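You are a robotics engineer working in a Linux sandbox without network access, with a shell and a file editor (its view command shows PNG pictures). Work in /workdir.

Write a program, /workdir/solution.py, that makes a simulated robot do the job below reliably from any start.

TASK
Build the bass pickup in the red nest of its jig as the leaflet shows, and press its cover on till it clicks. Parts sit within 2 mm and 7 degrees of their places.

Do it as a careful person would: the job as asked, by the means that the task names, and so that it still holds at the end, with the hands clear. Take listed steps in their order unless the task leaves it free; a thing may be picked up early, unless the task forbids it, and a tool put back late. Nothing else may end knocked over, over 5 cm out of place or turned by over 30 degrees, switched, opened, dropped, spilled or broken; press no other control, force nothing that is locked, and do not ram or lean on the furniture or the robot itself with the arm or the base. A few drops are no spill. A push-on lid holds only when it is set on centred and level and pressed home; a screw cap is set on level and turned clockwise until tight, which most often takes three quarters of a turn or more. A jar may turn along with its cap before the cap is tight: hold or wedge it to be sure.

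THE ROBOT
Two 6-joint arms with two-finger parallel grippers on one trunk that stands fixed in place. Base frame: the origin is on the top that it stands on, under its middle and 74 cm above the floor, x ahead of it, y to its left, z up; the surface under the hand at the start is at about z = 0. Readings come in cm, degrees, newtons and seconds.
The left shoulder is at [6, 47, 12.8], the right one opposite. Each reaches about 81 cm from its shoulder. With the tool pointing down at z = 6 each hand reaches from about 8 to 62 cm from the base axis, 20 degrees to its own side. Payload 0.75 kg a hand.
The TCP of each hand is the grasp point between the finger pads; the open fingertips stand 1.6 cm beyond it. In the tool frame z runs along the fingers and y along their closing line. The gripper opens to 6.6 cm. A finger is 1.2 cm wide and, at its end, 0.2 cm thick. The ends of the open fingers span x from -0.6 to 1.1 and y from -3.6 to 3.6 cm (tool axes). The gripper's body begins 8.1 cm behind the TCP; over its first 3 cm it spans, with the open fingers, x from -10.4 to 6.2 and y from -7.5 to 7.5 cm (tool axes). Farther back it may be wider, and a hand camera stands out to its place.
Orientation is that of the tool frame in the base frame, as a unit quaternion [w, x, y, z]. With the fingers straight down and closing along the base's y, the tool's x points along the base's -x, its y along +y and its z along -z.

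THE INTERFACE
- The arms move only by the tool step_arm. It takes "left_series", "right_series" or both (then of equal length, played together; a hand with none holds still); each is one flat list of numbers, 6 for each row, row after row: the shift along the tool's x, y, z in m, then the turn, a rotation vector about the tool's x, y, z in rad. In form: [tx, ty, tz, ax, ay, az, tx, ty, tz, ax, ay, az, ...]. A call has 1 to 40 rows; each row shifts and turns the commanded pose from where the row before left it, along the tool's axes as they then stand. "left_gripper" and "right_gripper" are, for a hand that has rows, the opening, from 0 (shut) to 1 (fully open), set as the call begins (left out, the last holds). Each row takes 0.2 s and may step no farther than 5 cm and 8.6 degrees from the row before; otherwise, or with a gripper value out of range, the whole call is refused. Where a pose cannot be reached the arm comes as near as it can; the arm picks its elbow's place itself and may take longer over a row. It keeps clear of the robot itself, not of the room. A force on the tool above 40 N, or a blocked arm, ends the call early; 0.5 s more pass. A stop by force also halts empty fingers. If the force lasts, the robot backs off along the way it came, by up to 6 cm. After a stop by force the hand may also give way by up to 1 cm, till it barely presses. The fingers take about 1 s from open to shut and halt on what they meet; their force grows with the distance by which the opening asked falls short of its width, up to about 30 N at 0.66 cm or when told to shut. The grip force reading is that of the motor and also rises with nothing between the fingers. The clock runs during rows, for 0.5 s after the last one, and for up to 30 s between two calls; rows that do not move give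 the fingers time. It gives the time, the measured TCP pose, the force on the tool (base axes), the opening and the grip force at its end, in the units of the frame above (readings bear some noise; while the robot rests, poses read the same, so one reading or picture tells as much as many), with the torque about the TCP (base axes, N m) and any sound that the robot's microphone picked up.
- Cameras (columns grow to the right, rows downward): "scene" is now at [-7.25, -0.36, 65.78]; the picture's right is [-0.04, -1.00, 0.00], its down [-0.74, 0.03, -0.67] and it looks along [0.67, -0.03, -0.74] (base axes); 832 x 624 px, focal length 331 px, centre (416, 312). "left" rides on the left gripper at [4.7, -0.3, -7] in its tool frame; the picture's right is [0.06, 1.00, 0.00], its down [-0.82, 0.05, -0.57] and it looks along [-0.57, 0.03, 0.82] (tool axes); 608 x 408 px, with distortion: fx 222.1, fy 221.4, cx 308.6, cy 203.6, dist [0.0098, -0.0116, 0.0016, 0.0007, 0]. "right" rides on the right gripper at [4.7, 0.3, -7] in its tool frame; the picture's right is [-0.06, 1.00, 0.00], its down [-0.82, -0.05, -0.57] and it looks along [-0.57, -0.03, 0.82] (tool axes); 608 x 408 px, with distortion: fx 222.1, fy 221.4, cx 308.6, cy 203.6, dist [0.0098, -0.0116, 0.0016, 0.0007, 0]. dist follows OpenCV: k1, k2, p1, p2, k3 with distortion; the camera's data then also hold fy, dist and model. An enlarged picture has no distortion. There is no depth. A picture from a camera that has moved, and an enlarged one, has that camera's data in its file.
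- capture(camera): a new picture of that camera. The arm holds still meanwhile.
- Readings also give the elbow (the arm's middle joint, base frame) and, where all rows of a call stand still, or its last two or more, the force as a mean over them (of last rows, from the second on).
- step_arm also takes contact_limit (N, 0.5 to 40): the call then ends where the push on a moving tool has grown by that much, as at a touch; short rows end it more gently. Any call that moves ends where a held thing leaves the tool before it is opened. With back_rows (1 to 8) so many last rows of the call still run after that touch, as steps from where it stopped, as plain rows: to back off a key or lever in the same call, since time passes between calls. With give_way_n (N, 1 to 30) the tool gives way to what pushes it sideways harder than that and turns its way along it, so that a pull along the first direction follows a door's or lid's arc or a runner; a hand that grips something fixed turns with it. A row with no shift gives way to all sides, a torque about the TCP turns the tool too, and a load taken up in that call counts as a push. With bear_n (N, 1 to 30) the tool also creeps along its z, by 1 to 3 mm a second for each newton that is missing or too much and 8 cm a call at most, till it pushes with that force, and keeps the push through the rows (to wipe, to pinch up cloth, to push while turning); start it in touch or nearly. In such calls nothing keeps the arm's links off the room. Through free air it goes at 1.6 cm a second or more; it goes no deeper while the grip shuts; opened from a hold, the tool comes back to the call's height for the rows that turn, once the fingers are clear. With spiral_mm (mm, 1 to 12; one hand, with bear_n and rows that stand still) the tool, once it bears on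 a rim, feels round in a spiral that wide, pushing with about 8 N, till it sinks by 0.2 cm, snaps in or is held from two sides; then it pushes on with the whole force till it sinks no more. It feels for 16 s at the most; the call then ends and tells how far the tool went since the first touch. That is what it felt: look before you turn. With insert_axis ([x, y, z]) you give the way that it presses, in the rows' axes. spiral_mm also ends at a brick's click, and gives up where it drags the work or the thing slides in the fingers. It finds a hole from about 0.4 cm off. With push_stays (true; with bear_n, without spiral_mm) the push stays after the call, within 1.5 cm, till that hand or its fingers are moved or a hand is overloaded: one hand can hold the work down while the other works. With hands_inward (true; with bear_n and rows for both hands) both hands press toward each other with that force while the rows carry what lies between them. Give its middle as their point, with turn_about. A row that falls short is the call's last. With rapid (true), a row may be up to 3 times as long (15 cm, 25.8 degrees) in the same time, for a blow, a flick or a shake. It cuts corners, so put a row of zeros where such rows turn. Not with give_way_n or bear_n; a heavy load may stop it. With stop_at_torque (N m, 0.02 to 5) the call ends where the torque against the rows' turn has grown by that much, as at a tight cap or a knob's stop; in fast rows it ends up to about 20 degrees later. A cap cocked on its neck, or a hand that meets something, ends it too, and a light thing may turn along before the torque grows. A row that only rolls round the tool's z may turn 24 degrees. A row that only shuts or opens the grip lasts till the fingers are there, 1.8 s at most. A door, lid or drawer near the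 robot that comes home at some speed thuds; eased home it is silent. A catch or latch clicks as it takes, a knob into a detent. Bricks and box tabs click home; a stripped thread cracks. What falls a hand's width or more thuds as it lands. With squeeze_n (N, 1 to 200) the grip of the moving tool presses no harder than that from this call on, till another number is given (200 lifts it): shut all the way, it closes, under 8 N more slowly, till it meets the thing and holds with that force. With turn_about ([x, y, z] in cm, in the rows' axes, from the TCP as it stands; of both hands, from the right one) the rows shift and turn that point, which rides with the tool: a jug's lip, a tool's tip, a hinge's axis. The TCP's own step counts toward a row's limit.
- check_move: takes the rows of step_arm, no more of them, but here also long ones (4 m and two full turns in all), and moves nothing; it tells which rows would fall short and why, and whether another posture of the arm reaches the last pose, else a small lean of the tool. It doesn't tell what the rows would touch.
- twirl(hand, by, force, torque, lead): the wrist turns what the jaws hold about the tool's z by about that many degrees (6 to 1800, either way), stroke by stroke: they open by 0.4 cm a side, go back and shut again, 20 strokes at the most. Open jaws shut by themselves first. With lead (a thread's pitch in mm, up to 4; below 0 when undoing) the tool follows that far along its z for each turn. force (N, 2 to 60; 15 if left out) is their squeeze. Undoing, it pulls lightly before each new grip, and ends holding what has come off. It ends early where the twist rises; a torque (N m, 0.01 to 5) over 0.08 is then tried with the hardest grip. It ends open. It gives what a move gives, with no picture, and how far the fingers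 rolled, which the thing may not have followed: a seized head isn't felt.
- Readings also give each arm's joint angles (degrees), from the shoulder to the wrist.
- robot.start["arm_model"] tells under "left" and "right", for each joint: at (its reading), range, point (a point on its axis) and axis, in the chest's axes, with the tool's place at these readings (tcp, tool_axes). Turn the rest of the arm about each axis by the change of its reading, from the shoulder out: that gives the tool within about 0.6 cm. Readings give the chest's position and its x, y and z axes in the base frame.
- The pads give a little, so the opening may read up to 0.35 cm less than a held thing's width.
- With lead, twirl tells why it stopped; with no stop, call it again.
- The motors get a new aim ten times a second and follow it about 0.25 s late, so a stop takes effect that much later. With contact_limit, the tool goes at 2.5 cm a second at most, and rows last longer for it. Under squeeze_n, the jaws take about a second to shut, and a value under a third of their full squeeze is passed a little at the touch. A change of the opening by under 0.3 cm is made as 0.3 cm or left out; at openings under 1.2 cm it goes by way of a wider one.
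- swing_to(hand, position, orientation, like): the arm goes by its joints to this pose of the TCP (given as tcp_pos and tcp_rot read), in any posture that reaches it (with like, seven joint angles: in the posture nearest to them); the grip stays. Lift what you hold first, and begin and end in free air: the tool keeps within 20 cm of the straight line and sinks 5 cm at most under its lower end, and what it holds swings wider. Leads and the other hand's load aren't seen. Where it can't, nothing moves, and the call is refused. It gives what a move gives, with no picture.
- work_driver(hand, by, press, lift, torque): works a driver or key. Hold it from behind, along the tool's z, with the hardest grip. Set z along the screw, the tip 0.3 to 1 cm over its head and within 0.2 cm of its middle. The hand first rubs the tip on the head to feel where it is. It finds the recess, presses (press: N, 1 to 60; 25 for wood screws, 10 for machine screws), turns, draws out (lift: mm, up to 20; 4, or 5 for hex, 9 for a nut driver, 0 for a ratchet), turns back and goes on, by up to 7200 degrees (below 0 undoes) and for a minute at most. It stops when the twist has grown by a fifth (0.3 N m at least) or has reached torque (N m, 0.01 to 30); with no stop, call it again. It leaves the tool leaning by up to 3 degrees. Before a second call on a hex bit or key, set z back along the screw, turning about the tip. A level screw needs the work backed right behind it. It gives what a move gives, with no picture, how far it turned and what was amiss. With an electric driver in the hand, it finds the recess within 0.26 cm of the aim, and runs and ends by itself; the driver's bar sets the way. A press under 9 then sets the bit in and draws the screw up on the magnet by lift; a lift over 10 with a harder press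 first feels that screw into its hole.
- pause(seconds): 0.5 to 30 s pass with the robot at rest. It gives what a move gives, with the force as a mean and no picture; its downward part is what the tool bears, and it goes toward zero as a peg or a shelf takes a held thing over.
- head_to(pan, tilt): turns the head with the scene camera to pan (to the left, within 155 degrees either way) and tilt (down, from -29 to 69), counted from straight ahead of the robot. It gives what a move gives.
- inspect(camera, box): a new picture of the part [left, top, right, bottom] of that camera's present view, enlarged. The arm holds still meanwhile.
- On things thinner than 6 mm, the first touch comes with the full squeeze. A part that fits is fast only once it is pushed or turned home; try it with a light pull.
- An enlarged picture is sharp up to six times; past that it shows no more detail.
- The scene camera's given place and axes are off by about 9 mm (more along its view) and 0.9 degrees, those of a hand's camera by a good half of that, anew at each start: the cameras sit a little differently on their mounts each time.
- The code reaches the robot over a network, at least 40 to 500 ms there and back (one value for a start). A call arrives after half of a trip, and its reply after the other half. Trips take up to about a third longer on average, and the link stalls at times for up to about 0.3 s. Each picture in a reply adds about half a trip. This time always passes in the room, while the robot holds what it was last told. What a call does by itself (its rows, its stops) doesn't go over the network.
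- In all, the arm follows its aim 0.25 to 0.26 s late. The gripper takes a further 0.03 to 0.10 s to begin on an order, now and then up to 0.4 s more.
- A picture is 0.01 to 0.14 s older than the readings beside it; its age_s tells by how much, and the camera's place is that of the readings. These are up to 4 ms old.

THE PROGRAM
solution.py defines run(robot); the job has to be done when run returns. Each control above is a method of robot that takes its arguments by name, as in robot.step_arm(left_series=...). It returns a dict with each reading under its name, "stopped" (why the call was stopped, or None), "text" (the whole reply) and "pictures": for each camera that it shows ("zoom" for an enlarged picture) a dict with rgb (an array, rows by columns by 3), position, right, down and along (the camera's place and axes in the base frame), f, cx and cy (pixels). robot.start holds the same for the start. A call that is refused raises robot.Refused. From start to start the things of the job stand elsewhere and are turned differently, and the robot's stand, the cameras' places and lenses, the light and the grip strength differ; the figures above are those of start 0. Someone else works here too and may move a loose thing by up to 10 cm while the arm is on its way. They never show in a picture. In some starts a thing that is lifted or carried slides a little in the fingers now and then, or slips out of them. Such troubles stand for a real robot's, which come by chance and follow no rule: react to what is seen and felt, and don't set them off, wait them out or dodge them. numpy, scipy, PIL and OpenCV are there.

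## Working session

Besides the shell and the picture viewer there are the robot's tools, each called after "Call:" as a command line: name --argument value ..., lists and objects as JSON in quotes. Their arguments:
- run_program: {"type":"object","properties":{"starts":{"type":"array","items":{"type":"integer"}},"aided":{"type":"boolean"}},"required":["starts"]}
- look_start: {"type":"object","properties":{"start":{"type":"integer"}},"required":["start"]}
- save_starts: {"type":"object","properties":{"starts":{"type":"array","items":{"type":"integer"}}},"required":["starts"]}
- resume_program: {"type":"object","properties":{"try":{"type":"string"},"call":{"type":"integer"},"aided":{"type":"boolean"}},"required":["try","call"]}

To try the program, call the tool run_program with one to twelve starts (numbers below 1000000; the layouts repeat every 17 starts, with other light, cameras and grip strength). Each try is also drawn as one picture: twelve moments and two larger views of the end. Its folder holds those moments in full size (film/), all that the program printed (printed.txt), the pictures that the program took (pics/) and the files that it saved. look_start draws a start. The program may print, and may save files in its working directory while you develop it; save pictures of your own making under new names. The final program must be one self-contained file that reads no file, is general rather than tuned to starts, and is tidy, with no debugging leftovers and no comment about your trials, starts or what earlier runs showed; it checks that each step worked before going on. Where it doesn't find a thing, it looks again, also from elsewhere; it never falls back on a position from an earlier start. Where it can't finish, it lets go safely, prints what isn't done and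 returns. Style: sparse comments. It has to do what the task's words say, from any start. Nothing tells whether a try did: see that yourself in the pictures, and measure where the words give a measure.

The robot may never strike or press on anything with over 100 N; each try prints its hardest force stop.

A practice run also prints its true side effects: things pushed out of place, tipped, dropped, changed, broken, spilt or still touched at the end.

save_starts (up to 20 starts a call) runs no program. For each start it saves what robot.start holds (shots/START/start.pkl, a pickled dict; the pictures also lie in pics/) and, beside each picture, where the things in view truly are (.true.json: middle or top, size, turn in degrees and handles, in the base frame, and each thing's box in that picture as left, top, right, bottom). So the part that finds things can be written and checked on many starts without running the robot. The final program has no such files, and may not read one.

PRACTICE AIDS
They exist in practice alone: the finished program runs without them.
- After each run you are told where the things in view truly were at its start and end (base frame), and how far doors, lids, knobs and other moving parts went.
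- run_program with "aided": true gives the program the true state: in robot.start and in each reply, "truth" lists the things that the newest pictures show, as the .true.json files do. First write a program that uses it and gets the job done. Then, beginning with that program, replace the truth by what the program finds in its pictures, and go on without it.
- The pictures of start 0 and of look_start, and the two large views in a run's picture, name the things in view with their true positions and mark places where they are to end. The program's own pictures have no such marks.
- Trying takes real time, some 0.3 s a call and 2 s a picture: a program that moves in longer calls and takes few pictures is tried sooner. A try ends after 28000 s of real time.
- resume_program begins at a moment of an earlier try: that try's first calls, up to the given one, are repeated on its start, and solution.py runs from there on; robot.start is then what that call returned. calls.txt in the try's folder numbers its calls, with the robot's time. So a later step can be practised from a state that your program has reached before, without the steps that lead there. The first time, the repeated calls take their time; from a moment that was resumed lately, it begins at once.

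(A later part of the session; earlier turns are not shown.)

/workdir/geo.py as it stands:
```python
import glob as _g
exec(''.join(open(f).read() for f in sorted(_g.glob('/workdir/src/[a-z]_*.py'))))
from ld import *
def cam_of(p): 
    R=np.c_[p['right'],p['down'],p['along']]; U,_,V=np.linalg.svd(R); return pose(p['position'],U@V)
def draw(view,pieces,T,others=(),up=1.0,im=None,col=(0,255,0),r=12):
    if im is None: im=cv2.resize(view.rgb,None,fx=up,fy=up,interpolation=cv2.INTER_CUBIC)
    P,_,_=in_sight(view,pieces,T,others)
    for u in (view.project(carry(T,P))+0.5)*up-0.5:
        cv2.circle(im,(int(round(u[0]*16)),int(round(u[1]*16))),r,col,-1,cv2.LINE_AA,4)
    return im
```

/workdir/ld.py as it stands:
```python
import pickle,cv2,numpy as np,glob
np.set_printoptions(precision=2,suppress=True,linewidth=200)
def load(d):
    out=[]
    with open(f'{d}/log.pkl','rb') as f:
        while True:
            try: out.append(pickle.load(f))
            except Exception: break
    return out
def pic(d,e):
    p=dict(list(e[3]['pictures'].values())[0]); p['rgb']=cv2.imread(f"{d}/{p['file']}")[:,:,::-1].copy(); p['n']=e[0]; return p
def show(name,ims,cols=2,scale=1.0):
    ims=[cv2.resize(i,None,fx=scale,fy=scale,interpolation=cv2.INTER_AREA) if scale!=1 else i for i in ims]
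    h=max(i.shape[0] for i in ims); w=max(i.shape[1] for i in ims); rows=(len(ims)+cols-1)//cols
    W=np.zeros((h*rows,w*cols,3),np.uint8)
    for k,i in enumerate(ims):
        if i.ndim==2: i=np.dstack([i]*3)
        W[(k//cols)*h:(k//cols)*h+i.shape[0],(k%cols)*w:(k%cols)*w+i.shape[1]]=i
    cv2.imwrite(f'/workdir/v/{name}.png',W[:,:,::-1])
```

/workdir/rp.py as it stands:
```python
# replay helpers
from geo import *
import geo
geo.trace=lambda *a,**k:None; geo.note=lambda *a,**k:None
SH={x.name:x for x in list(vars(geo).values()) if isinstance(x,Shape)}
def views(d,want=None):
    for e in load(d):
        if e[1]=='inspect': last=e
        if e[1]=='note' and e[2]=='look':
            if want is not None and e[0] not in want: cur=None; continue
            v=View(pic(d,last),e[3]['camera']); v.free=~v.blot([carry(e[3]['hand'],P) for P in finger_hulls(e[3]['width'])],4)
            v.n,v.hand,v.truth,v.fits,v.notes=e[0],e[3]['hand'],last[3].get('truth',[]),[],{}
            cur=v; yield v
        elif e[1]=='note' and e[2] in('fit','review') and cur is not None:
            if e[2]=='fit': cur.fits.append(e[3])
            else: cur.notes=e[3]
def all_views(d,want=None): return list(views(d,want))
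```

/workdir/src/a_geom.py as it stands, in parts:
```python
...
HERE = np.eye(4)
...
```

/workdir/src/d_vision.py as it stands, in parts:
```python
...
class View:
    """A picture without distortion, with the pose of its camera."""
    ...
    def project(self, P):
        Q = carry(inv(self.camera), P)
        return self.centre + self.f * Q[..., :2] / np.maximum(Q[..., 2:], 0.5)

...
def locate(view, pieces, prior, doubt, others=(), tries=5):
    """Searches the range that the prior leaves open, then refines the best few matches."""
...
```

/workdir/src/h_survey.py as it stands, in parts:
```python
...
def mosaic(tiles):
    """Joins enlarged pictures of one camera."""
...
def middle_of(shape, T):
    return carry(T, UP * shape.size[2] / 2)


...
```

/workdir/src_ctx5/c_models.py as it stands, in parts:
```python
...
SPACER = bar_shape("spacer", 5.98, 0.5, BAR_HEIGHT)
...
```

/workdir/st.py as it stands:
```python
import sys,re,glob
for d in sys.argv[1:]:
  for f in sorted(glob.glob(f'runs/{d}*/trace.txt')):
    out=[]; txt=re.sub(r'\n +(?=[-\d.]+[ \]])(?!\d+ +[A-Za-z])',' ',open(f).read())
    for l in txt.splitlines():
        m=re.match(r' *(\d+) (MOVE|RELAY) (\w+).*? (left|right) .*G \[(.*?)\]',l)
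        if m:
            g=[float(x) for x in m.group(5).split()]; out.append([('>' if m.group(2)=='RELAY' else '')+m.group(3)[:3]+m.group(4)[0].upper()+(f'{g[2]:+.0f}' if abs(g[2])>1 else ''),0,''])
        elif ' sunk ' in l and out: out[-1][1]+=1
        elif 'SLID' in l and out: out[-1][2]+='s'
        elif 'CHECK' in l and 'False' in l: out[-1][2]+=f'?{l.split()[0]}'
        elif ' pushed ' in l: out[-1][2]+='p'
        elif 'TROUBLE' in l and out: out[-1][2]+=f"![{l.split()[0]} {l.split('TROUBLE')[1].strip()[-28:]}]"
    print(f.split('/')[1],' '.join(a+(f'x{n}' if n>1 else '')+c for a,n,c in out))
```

Call:
run_program --starts '[10,1,16,5]' --aided true

```text
start 10: the program ran to its end; ended at 1084 s after 546 calls; force stops 0; side effects: none; picture: runs/017_start10/film.png
truly, at the start (base frame, cm): pickup base plate middle [12.7, 15.4, 1.0], turned -85.0 degrees; bar magnet middle [23.7, -1.0, 0.5], turned 92.0 degrees; maple spacer middle [39.7, -13.6, 0.5], turned -107.0 degrees; wound coil middle [21.2, -11.6, 0.6], turned -83.0 degrees; maple spacer middle [8.4, -11.2, 0.5], turned 147.0 degrees; wound coil middle [41.3, 8.1, 0.6], turned -95.0 degrees; pole piece middle [46.9, 9.1, 1.1], turned -102.0 degrees; pole piece middle [41.5, -12.4, 0.5], turned 73.0 degrees; pole piece middle [12.3, 4.9, 1.1], turned 12.0 degrees; pole piece middle [28.7, -31.7, 1.1], turned -180.0 degrees; pole piece middle [41.6, -0.2, 1.1], turned 4.0 degrees; pole piece middle [46.3, -5.7, 1.1], turned 25.0 degrees; pole piece middle [36.0, 8.2, 1.1], turned -44.0 degrees; pole piece middle [18.2, 6.3, 1.1], turned 160.0 degrees; pickup cover middle [36.7, -28.0, 1.2], turned -56.0 degrees; end block middle [41.9, -41.0, 3.3], turned -10.0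 degrees
truly, at the end (base frame, cm): bar magnet middle [33.9, -2.0, 2.1], turned 90.0 degrees; maple spacer middle [35.9, -1.9, 2.1], turned 90.0 degrees; wound coil middle [35.1, -1.9, 3.1], turned 90.0 degrees; wound coil middle [32.7, -2.0, 3.1], turned -90.0 degrees; pole piece middle [35.1, -1.0, 3.0], turned 168.0 degrees; pole piece middle [32.7, 0.9, 3.0], turned -12.0 degrees; pole piece middle [32.7, -4.8, 3.0], turned 32.0 degrees; pole piece middle [35.1, -2.9, 3.0], turned 64.0 degrees; pole piece middle [32.7, -1.0, 3.0], turned -16.0 degrees; pole piece middle [35.0, 0.9, 3.0], turned -39.0 degrees; pole piece middle [35.1, -4.8, 3.0], turned 109.0 degrees; pickup cover middle [33.9, -1.9, 2.8], turned -90.0 degrees; flat brace middle [27.9, -46.0, 1.1], turned 0.0 degrees; transverse bar middle [30.4, -50.7, 0.8], turned 0.0 degrees; long finger brace middle [24.4, -41.5, 0.6], turned 0.0 degrees; lower cross brace middle [34.9, -55.0, 0.8], turned 0.0 degrees
TROUBLE the magnet is not where it was
The pickup is built, and its cover has clicked home.
calls 547 real 1058s cpu 48s

start 1: the program ran to its end; ended at 174 s after 76 calls; force stops 0; side effects: none; picture: runs/017_start1/film.png
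truly, at the start (base frame, cm): pickup base plate middle [39.4, 7.3, 1.8], turned 140.0 degrees; bar magnet middle [37.4, 12.6, 0.5], turned 142.0 degrees; maple spacer middle [36.6, -26.0, 0.5], turned -18.0 degrees; wound coil middle [8.4, 0.7, 0.6], turned -80.0 degrees; maple spacer middle [14.4, -9.5, 0.5], turned -34.0 degrees; wound coil middle [34.0, 25.8, 0.6], turned 65.0 degrees; pole piece middle [22.4, 4.2, 1.1], turned -27.0 degrees; pole piece middle [23.5, -10.5, 1.1], turned 57.0 degrees; pole piece middle [16.2, -15.6, 1.1], turned -89.0 degrees; pole piece middle [15.2, -0.4, 1.1], turned 10.0 degrees; pole piece middle [45.3, -3.4, 1.1], turned 73.0 degrees; pole piece middle [29.6, -34.5, 1.1], turned 98.0 degrees; pole piece middle [48.0, -21.6, 1.1], turned -85.0 degrees; pole piece middle [30.2, -13.0, 1.1], turned -99.0 degrees; pickup cover middle [45.7, -14.2, 1.2], turned -90.0 degrees; end block middle [41.9, -41.0, 3.3], turned -10.0 degrees
truly, at the end (base frame, cm): pickup base plate middle [39.4, 7.3, 1.8], turned 140.0 degrees; bar magnet middle [37.4, 12.6, 0.5], turned 142.0 degrees; maple spacer middle [36.6, -26.0, 0.5], turned -18.0 degrees; wound coil middle [8.4, 0.7, 0.6], turned -80.0 degrees; maple spacer middle [14.4, -9.5, 0.5], turned -34.0 degrees; wound coil middle [34.0, 25.8, 0.6], turned 65.0 degrees; pole piece middle [22.4, 4.2, 1.1], turned -27.0 degrees; pole piece middle [23.5, -10.5, 1.1], turned 57.0 degrees; pole piece middle [16.2, -15.6, 1.1], turned -89.0 degrees; pole piece middle [15.2, -0.4, 1.1], turned 10.0 degrees; pole piece middle [45.3, -3.4, 1.1], turned 73.0 degrees; pole piece middle [29.6, -34.5, 1.1], turned 98.0 degrees; pole piece middle [48.0, -21.6, 1.1], turned -85.0 degrees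; pole piece middle [30.2, -13.0, 1.1], turned -99.0 degrees; pickup cover middle [45.7, -14.2, 1.2], turned -90.0 degrees; flat brace middle [27.9, -46.0, 1.1], turned 0.0 degrees
TROUBLE there is no way to get the base plate to its place
TROUBLE there is no way to get the base plate to its place
TROUBLE there is no way to get the base plate to its place
TROUBLE there is no way to get the base plate to its place
TROUBLE there is no way to get the base plate to its place
Not done: base plate, magnet, spacer, spacer, coil, coil, pole piece, pole piece, pole piece, pole piece, pole piece, pole piece, pole piece, pole piece, cover - at last, there is no way to get the base plate to its place
calls 77 real 203s cpu 70s

start 16: the program ran to its end; ended at 1382 s after 703 calls; force stops 0; side effects: none; picture: runs/017_start16/film.png
truly, at the start (base frame, cm): pickup base plate middle [23.9, 20.3, 1.0], turned -159.0 degrees; bar magnet middle [28.1, 29.6, 0.5], turned 162.0 degrees; maple spacer middle [33.7, 24.7, 0.5], turned 81.0 degrees; wound coil middle [14.9, 7.2, 0.6], turned 59.0 degrees; maple spacer middle [34.2, -19.6, 0.5], turned -60.0 degrees; wound coil middle [47.2, 35.8, 0.6], turned -117.0 degrees; pole piece middle [43.6, 10.3, 1.1], turned -156.0 degrees; pole piece middle [34.6, -6.4, 1.1], turned 30.0 degrees; pole piece middle [41.6, 19.8, 1.1], turned -166.0 degrees; pole piece middle [26.0, 2.4, 1.1], turned 167.0 degrees; pole piece middle [48.5, 23.5, 1.1], turned 40.0 degrees; pole piece middle [42.9, -15.1, 1.1], turned -85.0 degrees; pole piece middle [34.9, 5.8, 1.9], turned -24.0 degrees; pole piece middle [21.3, 8.9, 1.1], turned 93.0 degrees; pickup cover middle [45.9, 1.2, 1.2], turned -98.0 degrees; end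 block middle [41.9, -26.0, 3.3], turned -10.0 degrees
truly, at the end (base frame, cm): pickup base plate middle [33.9, 13.0, 2.3], turned 90.0 degrees; bar magnet middle [33.9, 13.0, 2.1], turned 90.0 degrees; maple spacer middle [31.9, 13.0, 2.1], turned -90.0 degrees; wound coil middle [35.1, 13.0, 3.1], turned 90.0 degrees; wound coil middle [32.7, 13.0, 3.1], turned 90.0 degrees; pole piece middle [35.1, 13.9, 3.0], turned -89.0 degrees; pole piece middle [32.7, 13.9, 3.0], turned 141.0 degrees; pole piece middle [35.1, 12.0, 3.0], turned -141.0 degrees; pole piece middle [32.7, 10.1, 3.0], turned -155.0 degrees; pole piece middle [32.7, 12.0, 3.0], turned 113.0 degrees; pole piece middle [32.7, 15.8, 3.0], turned -151.0 degrees; pole piece middle [35.1, 10.1, 3.0], turned -12.0 degrees; pole piece middle [35.1, 15.8, 3.0], turned 26.0 degrees; pickup cover middle [33.9, 13.0, 2.8], turned 90.0 degrees; lower cross brace middle [34.9, -40.0, 0.8], turned 0.0 degrees; transverse bar middle [30.4, -35.7, 0.8], turned 0.0 degrees
TROUBLE the spacer has slid too far in the fingers
TROUBLE the spacer is not where it was
TROUBLE the spacer has slid too far in the fingers
TROUBLE the spacer has slid too far in the fingers
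TROUBLE the spacer has slid too far in the fingers
The pickup is built, and its cover has clicked home.
calls 704 real 1293s cpu 95s

start 5: the program ran to its end; ended at 194 s after 93 calls; force stops 0; side effects: none; picture: runs/017_start5/film.png
truly, at the start (base frame, cm): pickup base plate middle [19.0, 29.8, 1.0], turned -34.0 degrees; bar magnet middle [19.5, 13.7, 0.5], turned -146.0 degrees; maple spacer middle [28.0, -30.4, 0.5], turned -87.0 degrees; wound coil middle [35.3, 20.0, 0.6], turned 174.0 degrees; maple spacer middle [16.5, -13.6, 0.5], turned -5.0 degrees; wound coil middle [32.1, 27.7, 0.6], turned -45.0 degrees; pole piece middle [14.4, 1.3, 1.1], turned -140.0 degrees; pole piece middle [45.7, -6.0, 1.1], turned 175.0 degrees; pole piece middle [22.1, -6.5, 1.1], turned -116.0 degrees; pole piece middle [26.1, 2.2, 1.1], turned -125.0 degrees; pole piece middle [43.0, 8.2, 1.1], turned 28.0 degrees; pole piece middle [18.0, -7.2, 1.1], turned 47.0 degrees; pole piece middle [41.7, 14.2, 1.1], turned 40.0 degrees; pole piece middle [28.0, 6.5, 0.5], turned 90.0 degrees; pickup cover middle [14.7, -28.5, 1.2], turned 51.0 degrees; neck block middle [44.4, -43.5, 2.9], turned 0.0 degrees
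truly, at the end (base frame, cm): pickup base plate middle [29.1, 11.4, 1.8], turned -100.0 degrees; bar magnet middle [19.5, 13.7, 0.5], turned -146.0 degrees; maple spacer middle [28.0, -30.4, 0.5], turned -87.0 degrees; wound coil middle [35.3, 20.0, 0.6], turned 174.0 degrees; maple spacer middle [16.5, -13.6, 0.5], turned -5.0 degrees; wound coil middle [32.1, 27.7, 0.6], turned -45.0 degrees; pole piece middle [14.4, 1.3, 1.1], turned -140.0 degrees; pole piece middle [45.7, -6.0, 1.1], turned 175.0 degrees; pole piece middle [22.1, -6.5, 1.1], turned -116.0 degrees; pole piece middle [26.1, 2.2, 1.1], turned -125.0 degrees; pole piece middle [43.0, 8.2, 1.1], turned 28.0 degrees; pole piece middle [18.0, -7.2, 1.1], turned 47.0 degrees; pole piece middle [41.7, 14.2, 1.1], turned 40.0 degrees; pole piece middle [28.0, 6.3, 0.5], turned 90.0 degrees; pickup cover middle [14.7, -28.5, 1.2], turned 51.0 degrees; transverse bar middle [30.4, -45.7, 0.8], turned 0.0 degrees
TROUBLE stopped in row 18 (left hand): the held thing left the tool; the commanded pose is now the measured one
TROUBLE there is no way to get the base plate to its place
TROUBLE there is no way to get the base plate to its place
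TROUBLE there is no way to get the base plate to its place
TROUBLE there is no way to get the base plate to its place
Not done: base plate, magnet, spacer, spacer, coil, coil, pole piece, pole piece, pole piece, pole piece, pole piece, pole piece, pole piece, pole piece, cover - at last, there is no way to get the base plate to its place
calls 94 real 212s cpu 56s
```

```bash
cd /workdir; python3 st.py 017; sed -n 18,60p runs/017_start1/trace.txt | cut -c1-200; grep -A30 "left the tool" runs/017_start5/trace.txt | cut -c1-200; ls runs/017_start1/ runs/017_start1/film | head -30
```

```text
017_start1 
017_start10 basL-8 magR![78 e magnet is not where it was] magRs spaRx2 spaR coiR coiL-8 polRx2 polR polL-8 polL-8 polR polR-8 polL-8 >polR+55 polR-8 covRp
017_start16 >polL basL magL spaLs![123  slid too far in the fingers]?135?135 spaL >spaR![168 e spacer is not where it was] >spaR spaLs![219  slid too far in the fingers]?231 spaLss![254  slid too far in the fingers]?266 spaLs![292  slid too far in the fingers]?304 spaL coiL coiL polL polL polL polL polLx2 polL-8 polL-16 >polR polL covL-16p
017_start5 basL![56 pose is now the measured one]?60 basL![72  the base plate to its place]![80  the base plate to its place]![87  the base plate to its place]![94  the base plate to its place]
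  45 errors right [-0.27  0.08  0.23  1.02 -0.2   0.5 ]
  46 found rack 1 of 1 [ 27.6 -21.4   0.1   0.9]
  46 found base plate 1 of 1 [39.3  7.6  0.5  0.8]
  46 found cover 1 of 1 [ 45.6 -14.    0.    0.8]
  46 found coil 2 of 2 [33.7 26.  -0.1  0.9] [8.2 0.5 0.  0.8]
  46 found rest 1 of 1 [25.1 14.5 -0.2  0.7]
  46 found magnet 1 of 1 [37.2 12.8 -0.   0.9]
  46 found spacer 2 of 2 [14.3 -9.6  0.   0.9] [ 36.7 -25.9  -0.    0.9]
  46 found pole piece 7 of 8 [ 48.  -21.3   0.    0.7] [22.1  4.2  0.   0.7] [ 29.7 -34.4   0.    0.6] [45.1 -3.2  0.   0.7] [ 23.4 -10.5  -0.    0.6] [ 16.2 -15.7   0.    0.6] [14.9 -0.5  0.   0.5]
  46  travel 0.63 3 21.91
  48  sight jig 0.83 513 0.64 [ 0.25  0.21 -0.3   0.02 -0.09  0.01]
  48 rummage pole piece 0.61 0.61 [35.75  0.8   1.43] TRUE pickup base plate [3.69, 5.46, 0.32] tilt 10
  48 TROUBLE there is no way to get the base plate to its place
  56 found rack 1 of 1 [ 27.6 -21.4   0.    0.9]
  56 found base plate 1 of 1 [39.3  7.5  0.5  0.8]
  56 found cover 1 of 1 [ 45.6 -14.    0.    0.8]
  56 found coil 2 of 2 [33.7 26.  -0.1  0.9] [8.2 0.6 0.  0.8]
  56 found rest 1 of 1 [25.1 14.5 -0.1  0.7]
  56 found magnet 1 of 1 [37.2 12.8 -0.   0.9]
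  56 found spacer 2 of 2 [14.2 -9.5  0.   0.9] [ 36.6 -25.9  -0.    0.9]
  56 found pole piece 7 of 8 [ 47.9 -21.3   0.    0.7] [22.1  4.3  0.   0.7] [ 29.6 -34.4   0.    0.6] [45.1 -3.2  0.   0.6] [ 16.1 -15.6   0.    0.6] [ 23.4 -10.5   0.    0.6] [14.9 -0.4  0.   0.5]
  56 TROUBLE there is no way to get the base plate to its place
  63 found rack 1 of 1 [ 27.6 -21.4   0.    0.9]
  63 found base plate 1 of 1 [39.3  7.5  0.5  0.8]
  63 found cover 1 of 1 [ 45.6 -14.    0.    0.8]
  63 found coil 2 of 2 [33.7 26.  -0.1  0.9] [8.2 0.6 0.  0.8]
  63 found rest 1 of 1 [25.1 14.5 -0.1  0.7]
  63 found magnet 1 of 1 [37.2 12.8 -0.   0.9]
  63 found spacer 2 of 2 [14.2 -9.5  0.   0.9] [ 36.6 -25.9  -0.    0.9]
  63 found pole piece 7 of 8 [ 47.9 -21.3   0.    0.7] [22.1  4.3  0.   0.7] [ 29.6 -34.4   0.    0.6] [45.1 -3.2  0.   0.6] [ 23.4 -10.5   0.    0.6] [ 16.1 -15.6   0.    0.6] [14.9 -0.5  0.   0.5]
  63 TROUBLE there is no way to get the base plate to its place
  70 found rack 1 of 1 [ 27.6 -21.4   0.    0.9]
  70 found base plate 1 of 1 [39.3  7.5  0.5  0.8]
  70 found cover 1 of 1 [ 45.6 -14.    0.    0.8]
  70 found coil 2 of 2 [33.7 26.  -0.1  0.9] [ 8.2  0.6 -0.   0.8]
  70 found rest 1 of 1 [25.1 14.5 -0.1  0.7]
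  70 found magnet 1 of 1 [37.2 12.8 -0.   0.9]
  70 found spacer 2 of 2 [14.2 -9.5  0.   0.9] [ 36.6 -25.9  -0.    0.9]
  70 found pole piece 7 of 8 [ 47.9 -21.3   0.    0.7] [22.1  4.3  0.   0.7] [45.1 -3.2  0.   0.6] [ 29.6 -34.4   0.    0.6] [ 23.4 -10.5   0.    0.6] [ 16.1 -15.6   0.    0.6] [14.9 -0.4  0.   0.5]
  70 TROUBLE there is no way to get the base plate to its place
  77 found rack 1 of 1 [ 27.6 -21.4   0.    0.9]
  77 found base plate 1 of 1 [39.3  7.5  0.5  0.8]
  77 found cover 1 of 1 [ 45.6 -14.    0.    0.8]
  56 TROUBLE stopped in row 18 (left hand): the held thing left the tool; the commanded pose is now the measured one
  58  travel 0.63 3 21.99
  60  sight jig 0.75 514 2.70 [-0.35  0.44 -0.5   0.17 -0.36 -0.04]
  60   measure base plate 0.19 649 4.56 [-0.06  0.94 -0.03  0.02 -0.   -0.02]
  60   measure base plate 0.25 645 1.13 [-0.09  1.47 -0.1  -1.19 -0.14  0.07]
  60 CHECK base plate False 0.19 0.83 0.25 0.06 TRUE pole piece [-6.37, 3.07, -1.79] tilt 90
  68 found rack 1 of 1 [ 28.2 -16.3   0.1   0.9]
  68 found base plate 0 of 1
  68 found cover 1 of 1 [ 15.4 -28.4  -0.    0.9]
  68 found coil 2 of 2 [32.5 28.  -0.   0.9] [35.8 20.3 -0.   0.9]
  68 found rest 1 of 1 [25.8 19.7 -0.1  0.7]
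  68 found magnet 1 of 1 [19.9 13.8  0.1  0.9]
  68 found spacer 2 of 2 [ 17.1 -13.6  -0.    0.8] [ 28.7 -30.3  -0.1   0.8]
  68 found pole piece 7 of 8 [42.2 14.5  0.   0.8] [43.4  8.5  0.   0.8] [26.6  2.4 -0.   0.7] [46.3 -5.8  0.   0.7] [22.6 -6.4 -0.   0.7] [18.5 -7.1  0.   0.7] [14.8  1.4  0.   0.6]
  68  travel 0.63 3 21.68
  70  sight jig 0.76 514 1.52 [-0.06  0.31 -0.37  0.1  -0.36  0.01]
  70 rummage base plate 0.51 0.56 [29.83 11.5   0.63] TRUE pickup base plate [-0.63, -0.11, 0.22] tilt 22
  70 MOVE base plate left 0.35 [29.8 11.5  0.6] [34.4  3.2] G [0.8 0.3 0.  0. ] 5.80
  70  travel 0.63 3 10.22
  72  sight base plate 0.39 504 2.18 [-0.05  0.93 -0.27  0.31 -0.55  0.07]
  72  sight base plate 0.77 589 16.19 [  1.     0.32   3.47  -3.12 -15.74  -0.18]
  72  sight base plate 0.41 484 1.88 [ 0.39  1.04 -1.05 -0.64  0.19 -0.  ]
  72 TROUBLE there is no way to get the base plate to its place
  80 found rack 1 of 1 [ 28.2 -16.3   0.1   0.9]
  80 found base plate 0 of 1
  80 found cover 1 of 1 [ 15.4 -28.4  -0.    0.9]
  80 found coil 2 of 2 [32.5 28.  -0.   0.9] [35.8 20.3 -0.   0.9]
  80 found rest 1 of 1 [25.8 19.7 -0.1  0.7]
  80 found magnet 1 of 1 [19.9 13.8  0.1  0.9]
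  80 found spacer 2 of 2 [ 17.1 -13.5  -0.    0.8] [ 28.7 -30.3  -0.1   0.8]
  80 found pole piece 7 of 8 [42.2 14.5  0.   0.8] [43.5  8.5  0.   0.8] [26.5  2.4 -0.   0.7] [46.3 -5.8  0.   0.7] [22.6 -6.4  0.   0.7] [18.5 -7.1  0.   0.6] [14.8  1.4  0.   0.6]
runs/017_start1/:
calls.txt
film
film.png
log.pkl
p0000_left.jpg
p0000_right.jpg
p0000_scene.jpg
p0006_zoom.jpg
p0008_zoom.jpg
p0010_zoom.jpg
p0012_zoom.jpg
p0014_zoom.jpg
p0015_zoom.jpg
p0016_zoom.jpg
p0017_zoom.jpg
p0018_zoom.jpg
p0019_zoom.jpg
p0021_zoom.jpg
p0023_zoom.jpg
p0025_zoom.jpg
p0027_zoom.jpg
p0029_zoom.jpg
p0031_zoom.jpg
p0034_zoom.jpg
p0036_zoom.jpg
p0038_zoom.jpg
p0040_zoom.jpg
p0042_zoom.jpg
p0044_zoom.jpg
```

```bash
cd /workdir && python3 - <<'E'
from rp import *
ims=[]
for d,n in (('runs/017_start1',48),('runs/017_start5',70),('runs/017_start5',72)):
    v=all_views(d,(n,))[0]; ims.append(cv2.resize(v.rgb,None,fx=1.25,fy=1.25))
L=load('runs/017_start1'); E=[e for e in L if e[1]=='inspect' and e[2]['camera']=='scene'][:6]
m=mosaic([pic('runs/017_start1',e) for e in E]); S=View(m,cam_of(pic('runs/017_start1',E[0])))
u,w=S.project(np.array([35,-1,0.])).astype(int); ims.append(m['rgb'][w-255:w+255,u-380:u+380])
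show('a',ims,2)
E
```

```text
(no output)
```

View /workdir/v/a.png

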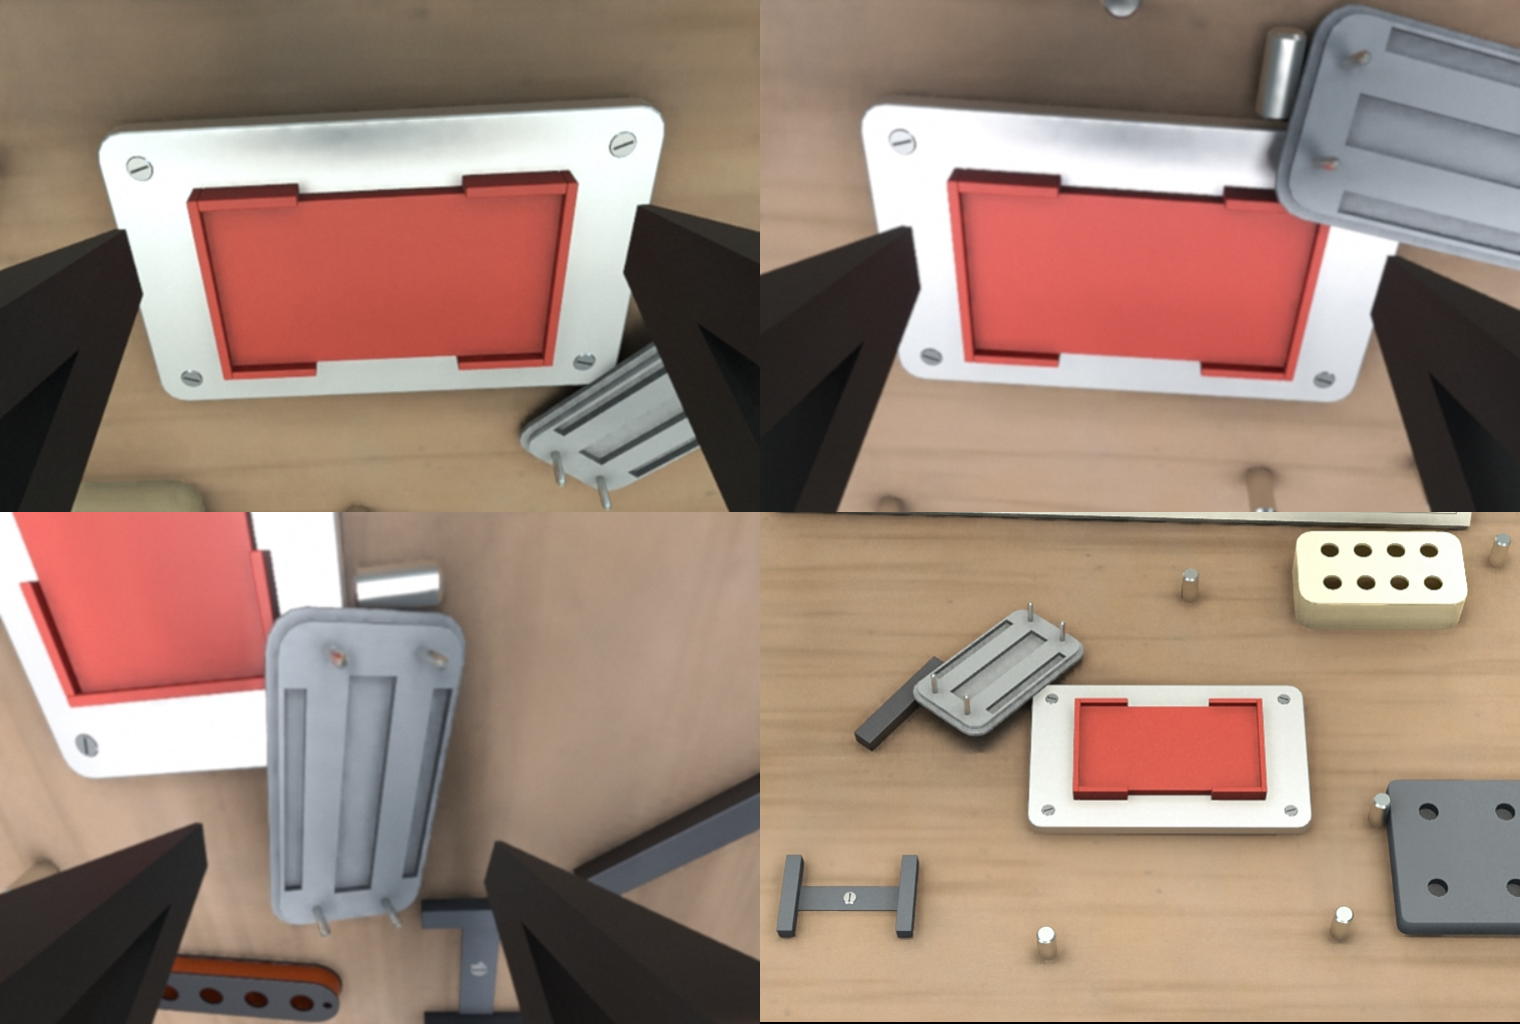

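```bash
cd /workdir && grep -h "in hand\|gripped\|set down\|TROUBLE\|MOVE\|RELAY" runs/017_start16/trace.txt | sed -n 12,62p | cut -c1-190; grep -h "in hand\|gripped\|sunk\|TROUBLE\|MOVE\|RELAY" runs/017_start10/trace.txt | sed -n 6,24p | cut -c1-190
```

```text
 104   in hand 0.89 76 [ 0.02 -0.14  0.07  0.01 -0.08  0.04] | 0.90 76 [ 0.16  0.39 -0.65]  TRUE bar magnet [0.06, -0.37, 0.01] tilt 1
 110 MOVE spacer left 0.07 [33.6 25.  -0. ] [31.8 13.4] G [0.  0.4 0.  0. ] 1.50
 118  gripped 0.41 16.90 [-0.17 -0.15  0.06  0.63  0.45  0.11]
 121   in hand 0.53 46 [-0.46  0.58  2.35 -0.1  -2.39  0.46] | 0.93 38 [ 1.9   6.39 -3.36] SLID TRUE maple spacer [0.16, -0.23, -0.22] tilt 0
 123   in hand 0.90 44 [-0.32 -0.07  1.09  0.01  2.03 -0.18] | 0.97 38 [1.77 4.31 1.67]  TRUE maple spacer [0.14, -0.24, -0.32] tilt 2
 123 TROUBLE the spacer has slid too far in the fingers
 125   in hand 0.87 68 [ 1.76 -0.48 -0.93  0.2   1.2  -0.45] | 0.90 68 [ 0.59 -3.87  2.68]  TRUE maple spacer [0.23, -0.42, -0.1] tilt 0
 130  set down 0.07
 143 MOVE spacer left 0.10 [36.3 28.4 -0. ] [31.8 13.4] G [0.  0.4 0.  0. ] 1.50
 152  gripped 0.41 16.70 [ 0.41 -0.32 -0.16  0.42  0.4   0.15]
 155   in hand 0.87 44 [ 0.27 -0.11 -0.01  0.01 -0.09 -0.05] | 0.89 46 [-0.2  -1.23 -0.57]  TRUE maple spacer [0.1, -0.29, 0.09] tilt 1
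 157   in hand 0.90 44 [ 0.3  -0.1  -0.02  0.01 -0.13  0.02] | 0.91 46 [-0.18 -1.43 -1.2 ]  TRUE maple spacer [0.11, -0.27, 0.09] tilt 0
 163 RELAY spacer right 0.22 [ 34.3 -19.3  -0. ] [15. -3.] G [0.  0.4 0.  0. ] 1.50
 168 TROUBLE the spacer is not where it was
 176 RELAY spacer right 0.42 [ 38.1 -25.1  -0. ] [15. -3.] G [1.  0.4 0.  0. ] 1.50
 184  gripped 0.41 16.80 [1.03 0.19 0.28 0.12 0.53 0.01]
 188   in hand 0.85 67 [ 0.16 -0.03 -0.07 -0.01 -0.11 -0.01] | 0.90 60 [-0.74 -1.68 -0.49]  TRUE maple spacer [-0.11, -0.19, 0.0] tilt 2
 193  set down -0.01
 195 MOVE spacer left 0.12 [15.  -2.9  0. ] [35.8 13.4] G [0.  0.4 0.  0. ] 1.50
 214  gripped 0.41 17.00 [-0.32  0.06  0.66  0.92  0.78  0.01]
 217   in hand 0.55 44 [-1.33  0.7   3.63 -0.04  0.22  0.06] | 0.91 42 [ 0.73  7.35 -0.24] SLID TRUE maple spacer [0.12, -0.22, -0.28] tilt 1
 219   in hand 0.70 42 [ 0.39 -0.07  0.06  0.02 -0.16 -0.25] | 0.81 38 [1.95 4.4  0.44]  TRUE maple spacer [0.09, -0.33, -0.26] tilt 1
 219 TROUBLE the spacer has slid too far in the fingers
 221   in hand 0.85 60 [ 1.3  -0.43 -0.53  0.01  1.12 -0.38] | 0.90 60 [ 0.44 -2.98  3.02]  TRUE maple spacer [0.22, -0.35, -0.22] tilt 1
 226  set down 0.08
 239 MOVE spacer left 0.13 [36.2 28.5 -0. ] [35.8 13.4] G [0.  0.4 0.  0. ] 1.50
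 249  gripped 0.41 17.40 [-0.95 -0.29  0.82  0.61  0.84  0.12]
 252   in hand 0.70 44 [-0.56  0.59  3.93  0.04 -2.36  0.64] | 0.90 41 [ 1.83  8.25 -2.87] SLID TRUE maple spacer [-0.0, -0.43, -0.37] tilt 1
 254   in hand 0.82 42 [-0.27  0.28  1.84 -0.09  2.12 -0.45] | 0.95 40 [1.88 5.61 2.1 ] SLID TRUE maple spacer [-0.03, -0.38, -0.49] tilt 1
 254 TROUBLE the spacer has slid too far in the fingers
 256   in hand 0.87 65 [ 2.57 -0.5  -2.43  0.12 -0.34 -0.32] | 0.91 60 [ 0.18 -4.88  4.23]  TRUE maple spacer [0.27, -0.48, -0.29] tilt 1
 261  set down 0.23
 274 MOVE spacer left 0.31 [36.4 28.4 -0. ] [35.8 13.4] G [1.  0.4 0.  0. ] 1.50
 287  gripped 0.41 16.90 [ 0.95  0.06  0.16 -0.24  0.7   0.1 ]
 290   in hand 0.65 39 [-0.16 -0.18  0.13  0.01  0.05  0.02] | 0.73 33 [1.02 5.24 0.59]  TRUE maple spacer [0.07, -0.39, -0.21] tilt 2
 292   in hand 0.58 37 [-0.99  0.53  3.05 -0.02  0.99  0.47] | 0.86 33 [1.13 5.96 0.6 ] SLID TRUE maple spacer [0.16, -0.27, -0.4] tilt 1
 292 TROUBLE the spacer has slid too far in the fingers
 294   in hand 0.72 50 [ 1.86 -0.31 -2.58 -0.18 -1.49 -0.34] | 0.74 41 [ 2.29  3.42 -0.43]  TRUE maple spacer [0.12, -0.46, -0.15] tilt 2
 299  set down 0.15
 312 MOVE spacer left 0.33 [36.1 28.2 -0. ] [35.8 13.4] G [1.  0.4 0.  0. ] 1.50
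 325  gripped 0.41 17.10 [ 0.01  0.68 -0.1   0.35  0.61  0.01]
 329   in hand 0.70 45 [ 0.4  -0.08 -0.09  0.09 -0.14  0.02] | 0.77 45 [ 0.43 -1.4  -2.03]  TRUE maple spacer [0.07, -0.41, 0.07] tilt 1
 331   in hand 0.78 42 [ 0.36 -0.1  -0.05  0.08  0.01  0.03] | 0.82 40 [ 0.27 -0.64  0.49]  TRUE maple spacer [0.03, -0.4, 0.09] tilt 1
 341 MOVE coil left 0.02 [14.8  7.4 -0. ] [35.  13.4] G [0.  0.5 0.  0. ] 3.30
 350  gripped 2.27 12.80 [ 0.24 -0.1   0.28  0.33  0.5  -0.34]
 353   in hand 0.83 223 [ 0.1   0.08 -0.08  0.01  0.01  0.22] | 0.83 223 [ 0.03 -0.24  0.21]  TRUE wound coil [0.12, -0.4, -0.05] tilt 0
 355   in hand 0.82 223 [ 0.1   0.07 -0.08  0.01  0.01  0.22] | 0.82 223 [ 0.03 -0.24  0.17]  TRUE wound coil [0.11, -0.32, -0.05] tilt 1
 368 MOVE coil left 1.41 [47.  36.2 -0. ] [32.6 13.4] G [0.  0.9 0.  0. ] 3.30
 377  gripped 2.27 13.40 [-0.34  0.8  -0.    0.19  0.81 -0.15]
 381   in hand 0.80 224 [-0.09  0.04 -0.04  0.05  0.04  0.14] | 0.80 224 [-0.21 -0.31  0.18]  TRUE wound coil [0.05, -0.31, -0.07] tilt 1
 383   in hand 0.76 224 [-0.11  0.04 -0.03  0.04  0.03  0.18] | 0.76 224 [-0.19 -0.23  0.04]  TRUE wound coil [0.03, -0.35, 0.02] tilt 1
  75 MOVE magnet right 0.05 [23.7 -0.9  0. ] [33.9 -1.9] G [0.  0.4 0.  0. ] 2.19
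  78 TROUBLE the magnet is not where it was
  86 MOVE magnet right 0.09 [25.8  3.8  0. ] [33.9 -1.9] G [0.  0.4 0.  0. ] 2.19
  96  gripped 1.13 13.20 [-0.65  0.15  2.02 -1.03  0.17 -0.12]
  99   in hand 0.79 111 [ 0.21  0.07  2.74 -0.09 -2.09 -0.14] | 0.92 110 [ 0.29  2.9  -2.25] SLID TRUE bar magnet [0.09, -0.13, -0.05] tilt 1
 101   in hand 0.83 109 [-0.15  0.01  0.03 -0.04  1.55  0.13] | 0.84 108 [ 1.    2.21 -2.49]  TRUE bar magnet [0.05, -0.08, -0.09] tilt 1
 109  sunk magnet 0.01 0.00 [-0.15 -1.08  0.13  0.57  0.06 -0.25]
 113 MOVE spacer right 0.15 [  8.3 -11.3   0. ] [31.8 -1.9] G [0.  0.4 0.  0. ] 1.50
 121  gripped 0.41 16.50 [-0.26  0.17  0.29 -0.9  -0.02  0.01]
 124   in hand 0.89 64 [-0.08  0.01  0.01  0.03  0.06 -0.19] | 0.90 61 [ 0.32 -0.19  5.42]  TRUE maple spacer [0.14, -0.14, 0.06] tilt 1
 126   in hand 0.95 64 [-0.21 -0.04  0.04  0.03  0.11 -0.03] | 0.95 64 [-0.37 -0.25  0.68]  TRUE maple spacer [0.12, -0.16, 0.05] tilt 1
 132  sunk spacer 0.23 0.00 [ 1.35  0.74  2.31 -0.26 -0.48 -0.23]
 134   in hand 0.91 63 [-0.28 -0.01  0.19  0.03  0.46 -0.1 ] | 0.91 63 [-0.25  0.27  1.17]  TRUE maple spacer [0.11, -0.13, 0.03] tilt 1
 139  sunk spacer 0.02 0.00 [-0.35 -0.18  0.22 -0.16  0.02 -0.01]
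 143 MOVE spacer right 0.31 [ 39.6 -13.4   0. ] [35.7 -1.9] G [0.  0.4 0.  0. ] 1.50
 152  gripped 0.41 16.90 [ 0.86 -0.17 -0.41 -0.3   0.31 -0.22]
 155   in hand 0.92 65 [ 0.63  0.18 -0.13  0.02 -0.05 -0.19] | 0.92 64 [ 0.63 -0.17  0.22]  TRUE maple spacer [0.23, -0.1, 0.09] tilt 1
 157   in hand 0.93 62 [ 0.66  0.09 -0.14  0.02 -0.06 -0.23] | 0.93 61 [ 0.64 -0.22  0.16]  TRUE maple spacer [0.15, -0.13, 0.06] tilt 1
 162  sunk spacer -0.01 0.00 [-0.44 -0.7  -0.13 -0.2   0.32  0.01]
```

```bash
cd /workdir && python3 - <<'E'
from rp import *
ims=[]
for d,n in (('runs/017_start16',121),('runs/017_start16',252),('runs/017_start16',155),('runs/017_start10',124)):
    v=all_views(d,(n,))[0]; f=v.fits[0]; v.camera=f['camera']
    firm=locate(v,[(SPACER,HERE)],f['prior'],f['doubt'])
    im=draw(v,[(SPACER,HERE)],firm.T,(),2.0,col=(0,0,255),r=16)
    u,w=(v.project(middle_of(SPACER,firm.T))*2).astype(int)
    raw=cv2.resize(v.rgb,None,fx=2,fy=2,interpolation=cv2.INTER_CUBIC)
    ims+=[raw[:,u-95:u+95],im[:,u-95:u+95]]
show('a',ims,8)
E
```

```text
(no output)
```

View /workdir/v/a.png

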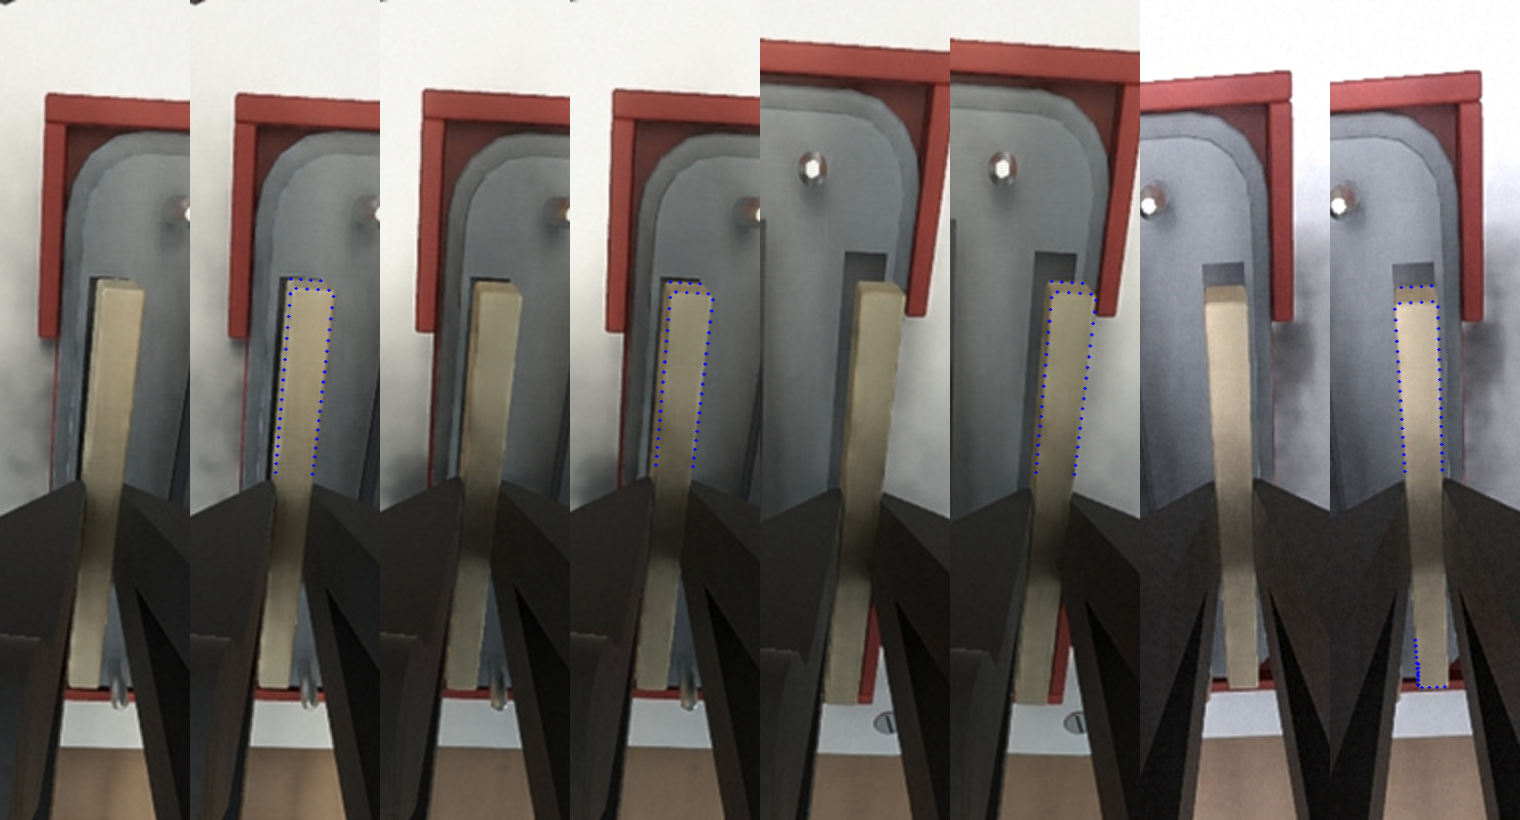

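```bash
cd /workdir && for d in runs/017_start5 runs/015_start2; do grep -B8 "left the tool" $d/trace.txt | cut -c1-150; done; grep -h -A14 "MOVE base" runs/01[4-7]*/trace.txt | grep gripped | cut -c1-120; python3 - <<'E'
from ld import *
for d,n in (('runs/017_start5',56),('runs/015_start2',84)):
    for e in load(d):
        if e[1]=='step_arm' and n-3<=e[0]<=n: print(e[0],len(e[2]['left_series'])//6,e[3]['time'],e[3]['left_width'],e[3]['left_grasp_force'],e[3]['left_tcp_pos'],e[3]['stopped'])
E
```

```text
  50   trim 0 [-0.36 -0.65  0.8  -0.19 -0.29 -0.02]
  51   sink 0.70 0.77 [ 0.89 -0.48]
  52   sink 0.70 0.70 [-0.08  0.76]
  53   sink 0.61 0.59 [ 0.84 -0.21]
  53   trim 0 [-0.84  0.21 -0.17  0.15 -0.18 -0.09]
  53  at grasp [ 0.84 -0.21  0.17 -0.15  0.18  0.09]
  54  gripped 4.73 12.30 [ 1.03 -0.11  0.28 -0.16  0.15  0.1 ]
  55  travel 0.63 3 6.30
  56 TROUBLE stopped in row 18 (left hand): the held thing left the tool; the commanded pose is now the measured one
  75   sink 0.70 0.66 [ 0.31 -0.22]
  76   sink 0.70 0.87 [ 0.25 -0.98]
  77   sink 0.70 0.69 [-0.25 -0.19]
  78   sink 0.15 0.15 [ 1.09 -0.85]
  82   trim 4 [-0.04 -0.03 -0.08 -0.95 -0.47 -0.17]
  82  at grasp [0.04 0.03 0.08 0.95 0.47 0.17]
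  83  gripped 4.74 12.40 [-0.16 -0.11  0.17  0.98  0.38  0.37]
  84  travel 0.63 3 6.30
  85 TROUBLE stopped in row 10 (left hand): the held thing left the tool; the commanded pose is now the measured one
  61  gripped 4.73 13.40 [-0.17 -0.54  0.78  1.23  0.11 -0.18]
  57  gripped 4.73 12.50 [ 0.4  -0.35  0.69  0.3   0.04  0.27]
  83  gripped 4.74 12.40 [-0.16 -0.11  0.17  0.98  0.38  0.37]
  83  gripped 4.72 12.80 [-0.14 -0.59  0.04 -0.14  0.08  0.16]
  58  gripped 4.73 13.10 [ 0.22  0.07 -0.03  1.58  0.29 -0.03]
  58  gripped 4.72 15.90 [ 0.35 -0.32  0.86  0.43  0.61 -0.18]
  80  gripped 4.74 13.30 [ 0.34 -0.05  0.39  1.61  0.21  0.02]
  77  gripped 4.72 12.70 [ 0.3  -0.4   0.05 -0.16  0.25  0.13]
  58  gripped 4.73 12.60 [ 0.91 -0.56  0.69  0.1  -0.1  -0.03]
  54  gripped 4.73 12.30 [ 1.03 -0.11  0.28 -0.16  0.15  0.1 ]
53 7 107.5 4.73 12.3 [19.68, 29.88, 1.79] None
54 5 109.1 4.73 12.5 [19.77, 29.96, 2.66] None
55 26 114.2 1.69 0.0 [32.66, 5.55, 7.53] stopped in row 18 (left hand): the held thing left the tool; the commanded pose is now the measured one
81 5 194.7 5.85 0.1 [20.15, 19.99, 2.36] None
82 7 197.6 4.74 12.4 [20.13, 19.97, 2.37] None
83 5 199.5 4.74 13.0 [20.12, 20.07, 3.43] None
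84 21 203.3 1.29 0.1 [27.5, 10.65, 7.81] stopped in row 10 (left hand): the held thing left the tool; the commanded pose is now the measured one
```

```bash
cd /workdir && for f in runs/01[5-7]*/trace.txt; do echo $f; grep -h "in hand\|MOVE\|RELAY" $f | python3 -c "
import sys,re
o=[];first=True
for l in sys.stdin:
    if 'MOVE' in l or 'RELAY' in l: first=True; continue
    m=re.search(r'TRUE (.*) \[(.*)\] tilt (\S+)',l)
    if m and first: o.append(m.group(1).split()[-1][:3]+('%+.0f'%(10*float(m.group(2).split(',')[2])))+('t'+m.group(3) if m.group(3)!='None' and float(m.group(3))>2 else '')+('S' if 'SLID' in l else '')); first=False
print(' '.join(o))"; done
```

```text
runs/015_start0/trace.txt

runs/015_start10/trace.txt

runs/015_start2/trace.txt

runs/015_start4/trace.txt

runs/016_start0/trace.txt
pla-0 mag+1 spa+1 spa+0 coi-1S coi-1 pie+0 pie+1 pie+1 pie+0 pie+0 pie+1 pie+0 pie-0 pie-1 cov+1
runs/016_start10/trace.txt
pla+0 mag+1 spa+0 spa+0 coi+0 coi-0 pie-0 pie-0
runs/016_start2/trace.txt
pie+0 pla-0 mag-0 spa+1 spa+5S spa-0 coi-0 coi-1 pie+1 pie+1 pie+1 pie+0 pie+0 pie+1 pie+0 pie+0 cov-0t3
runs/016_start4/trace.txt
pie-1 pla+1 mag-1 spa+1 spa-0 spa+0 coi-1 coi-0 pie-0 pie-0 pie+0 pie+0 pie-0 pie+0 pie-1 pie-0 pie+0 cov+0 cov+0 cov+1
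runs/017_start1/trace.txt

runs/017_start10/trace.txt
pla+0 mag-0S spa+1 spa+1 coi-0 coi-0 pie+1 pie-1 pie-1 pie+0 pie+0 pie-0 pie+0 pie+1t179 pie+1t180 cov+0
runs/017_start16/trace.txt
pie+1 pla-0 mag+0 spa-2S spa+1 spa+0 spa-3S spa-4S spa-2 spa+1 coi-0 coi-1 pie-0 pie-1 pie-0 pie+0 pie-1 pie-0 pie+0 pie+0 pie+1 cov+1
runs/017_start5/trace.txt
```

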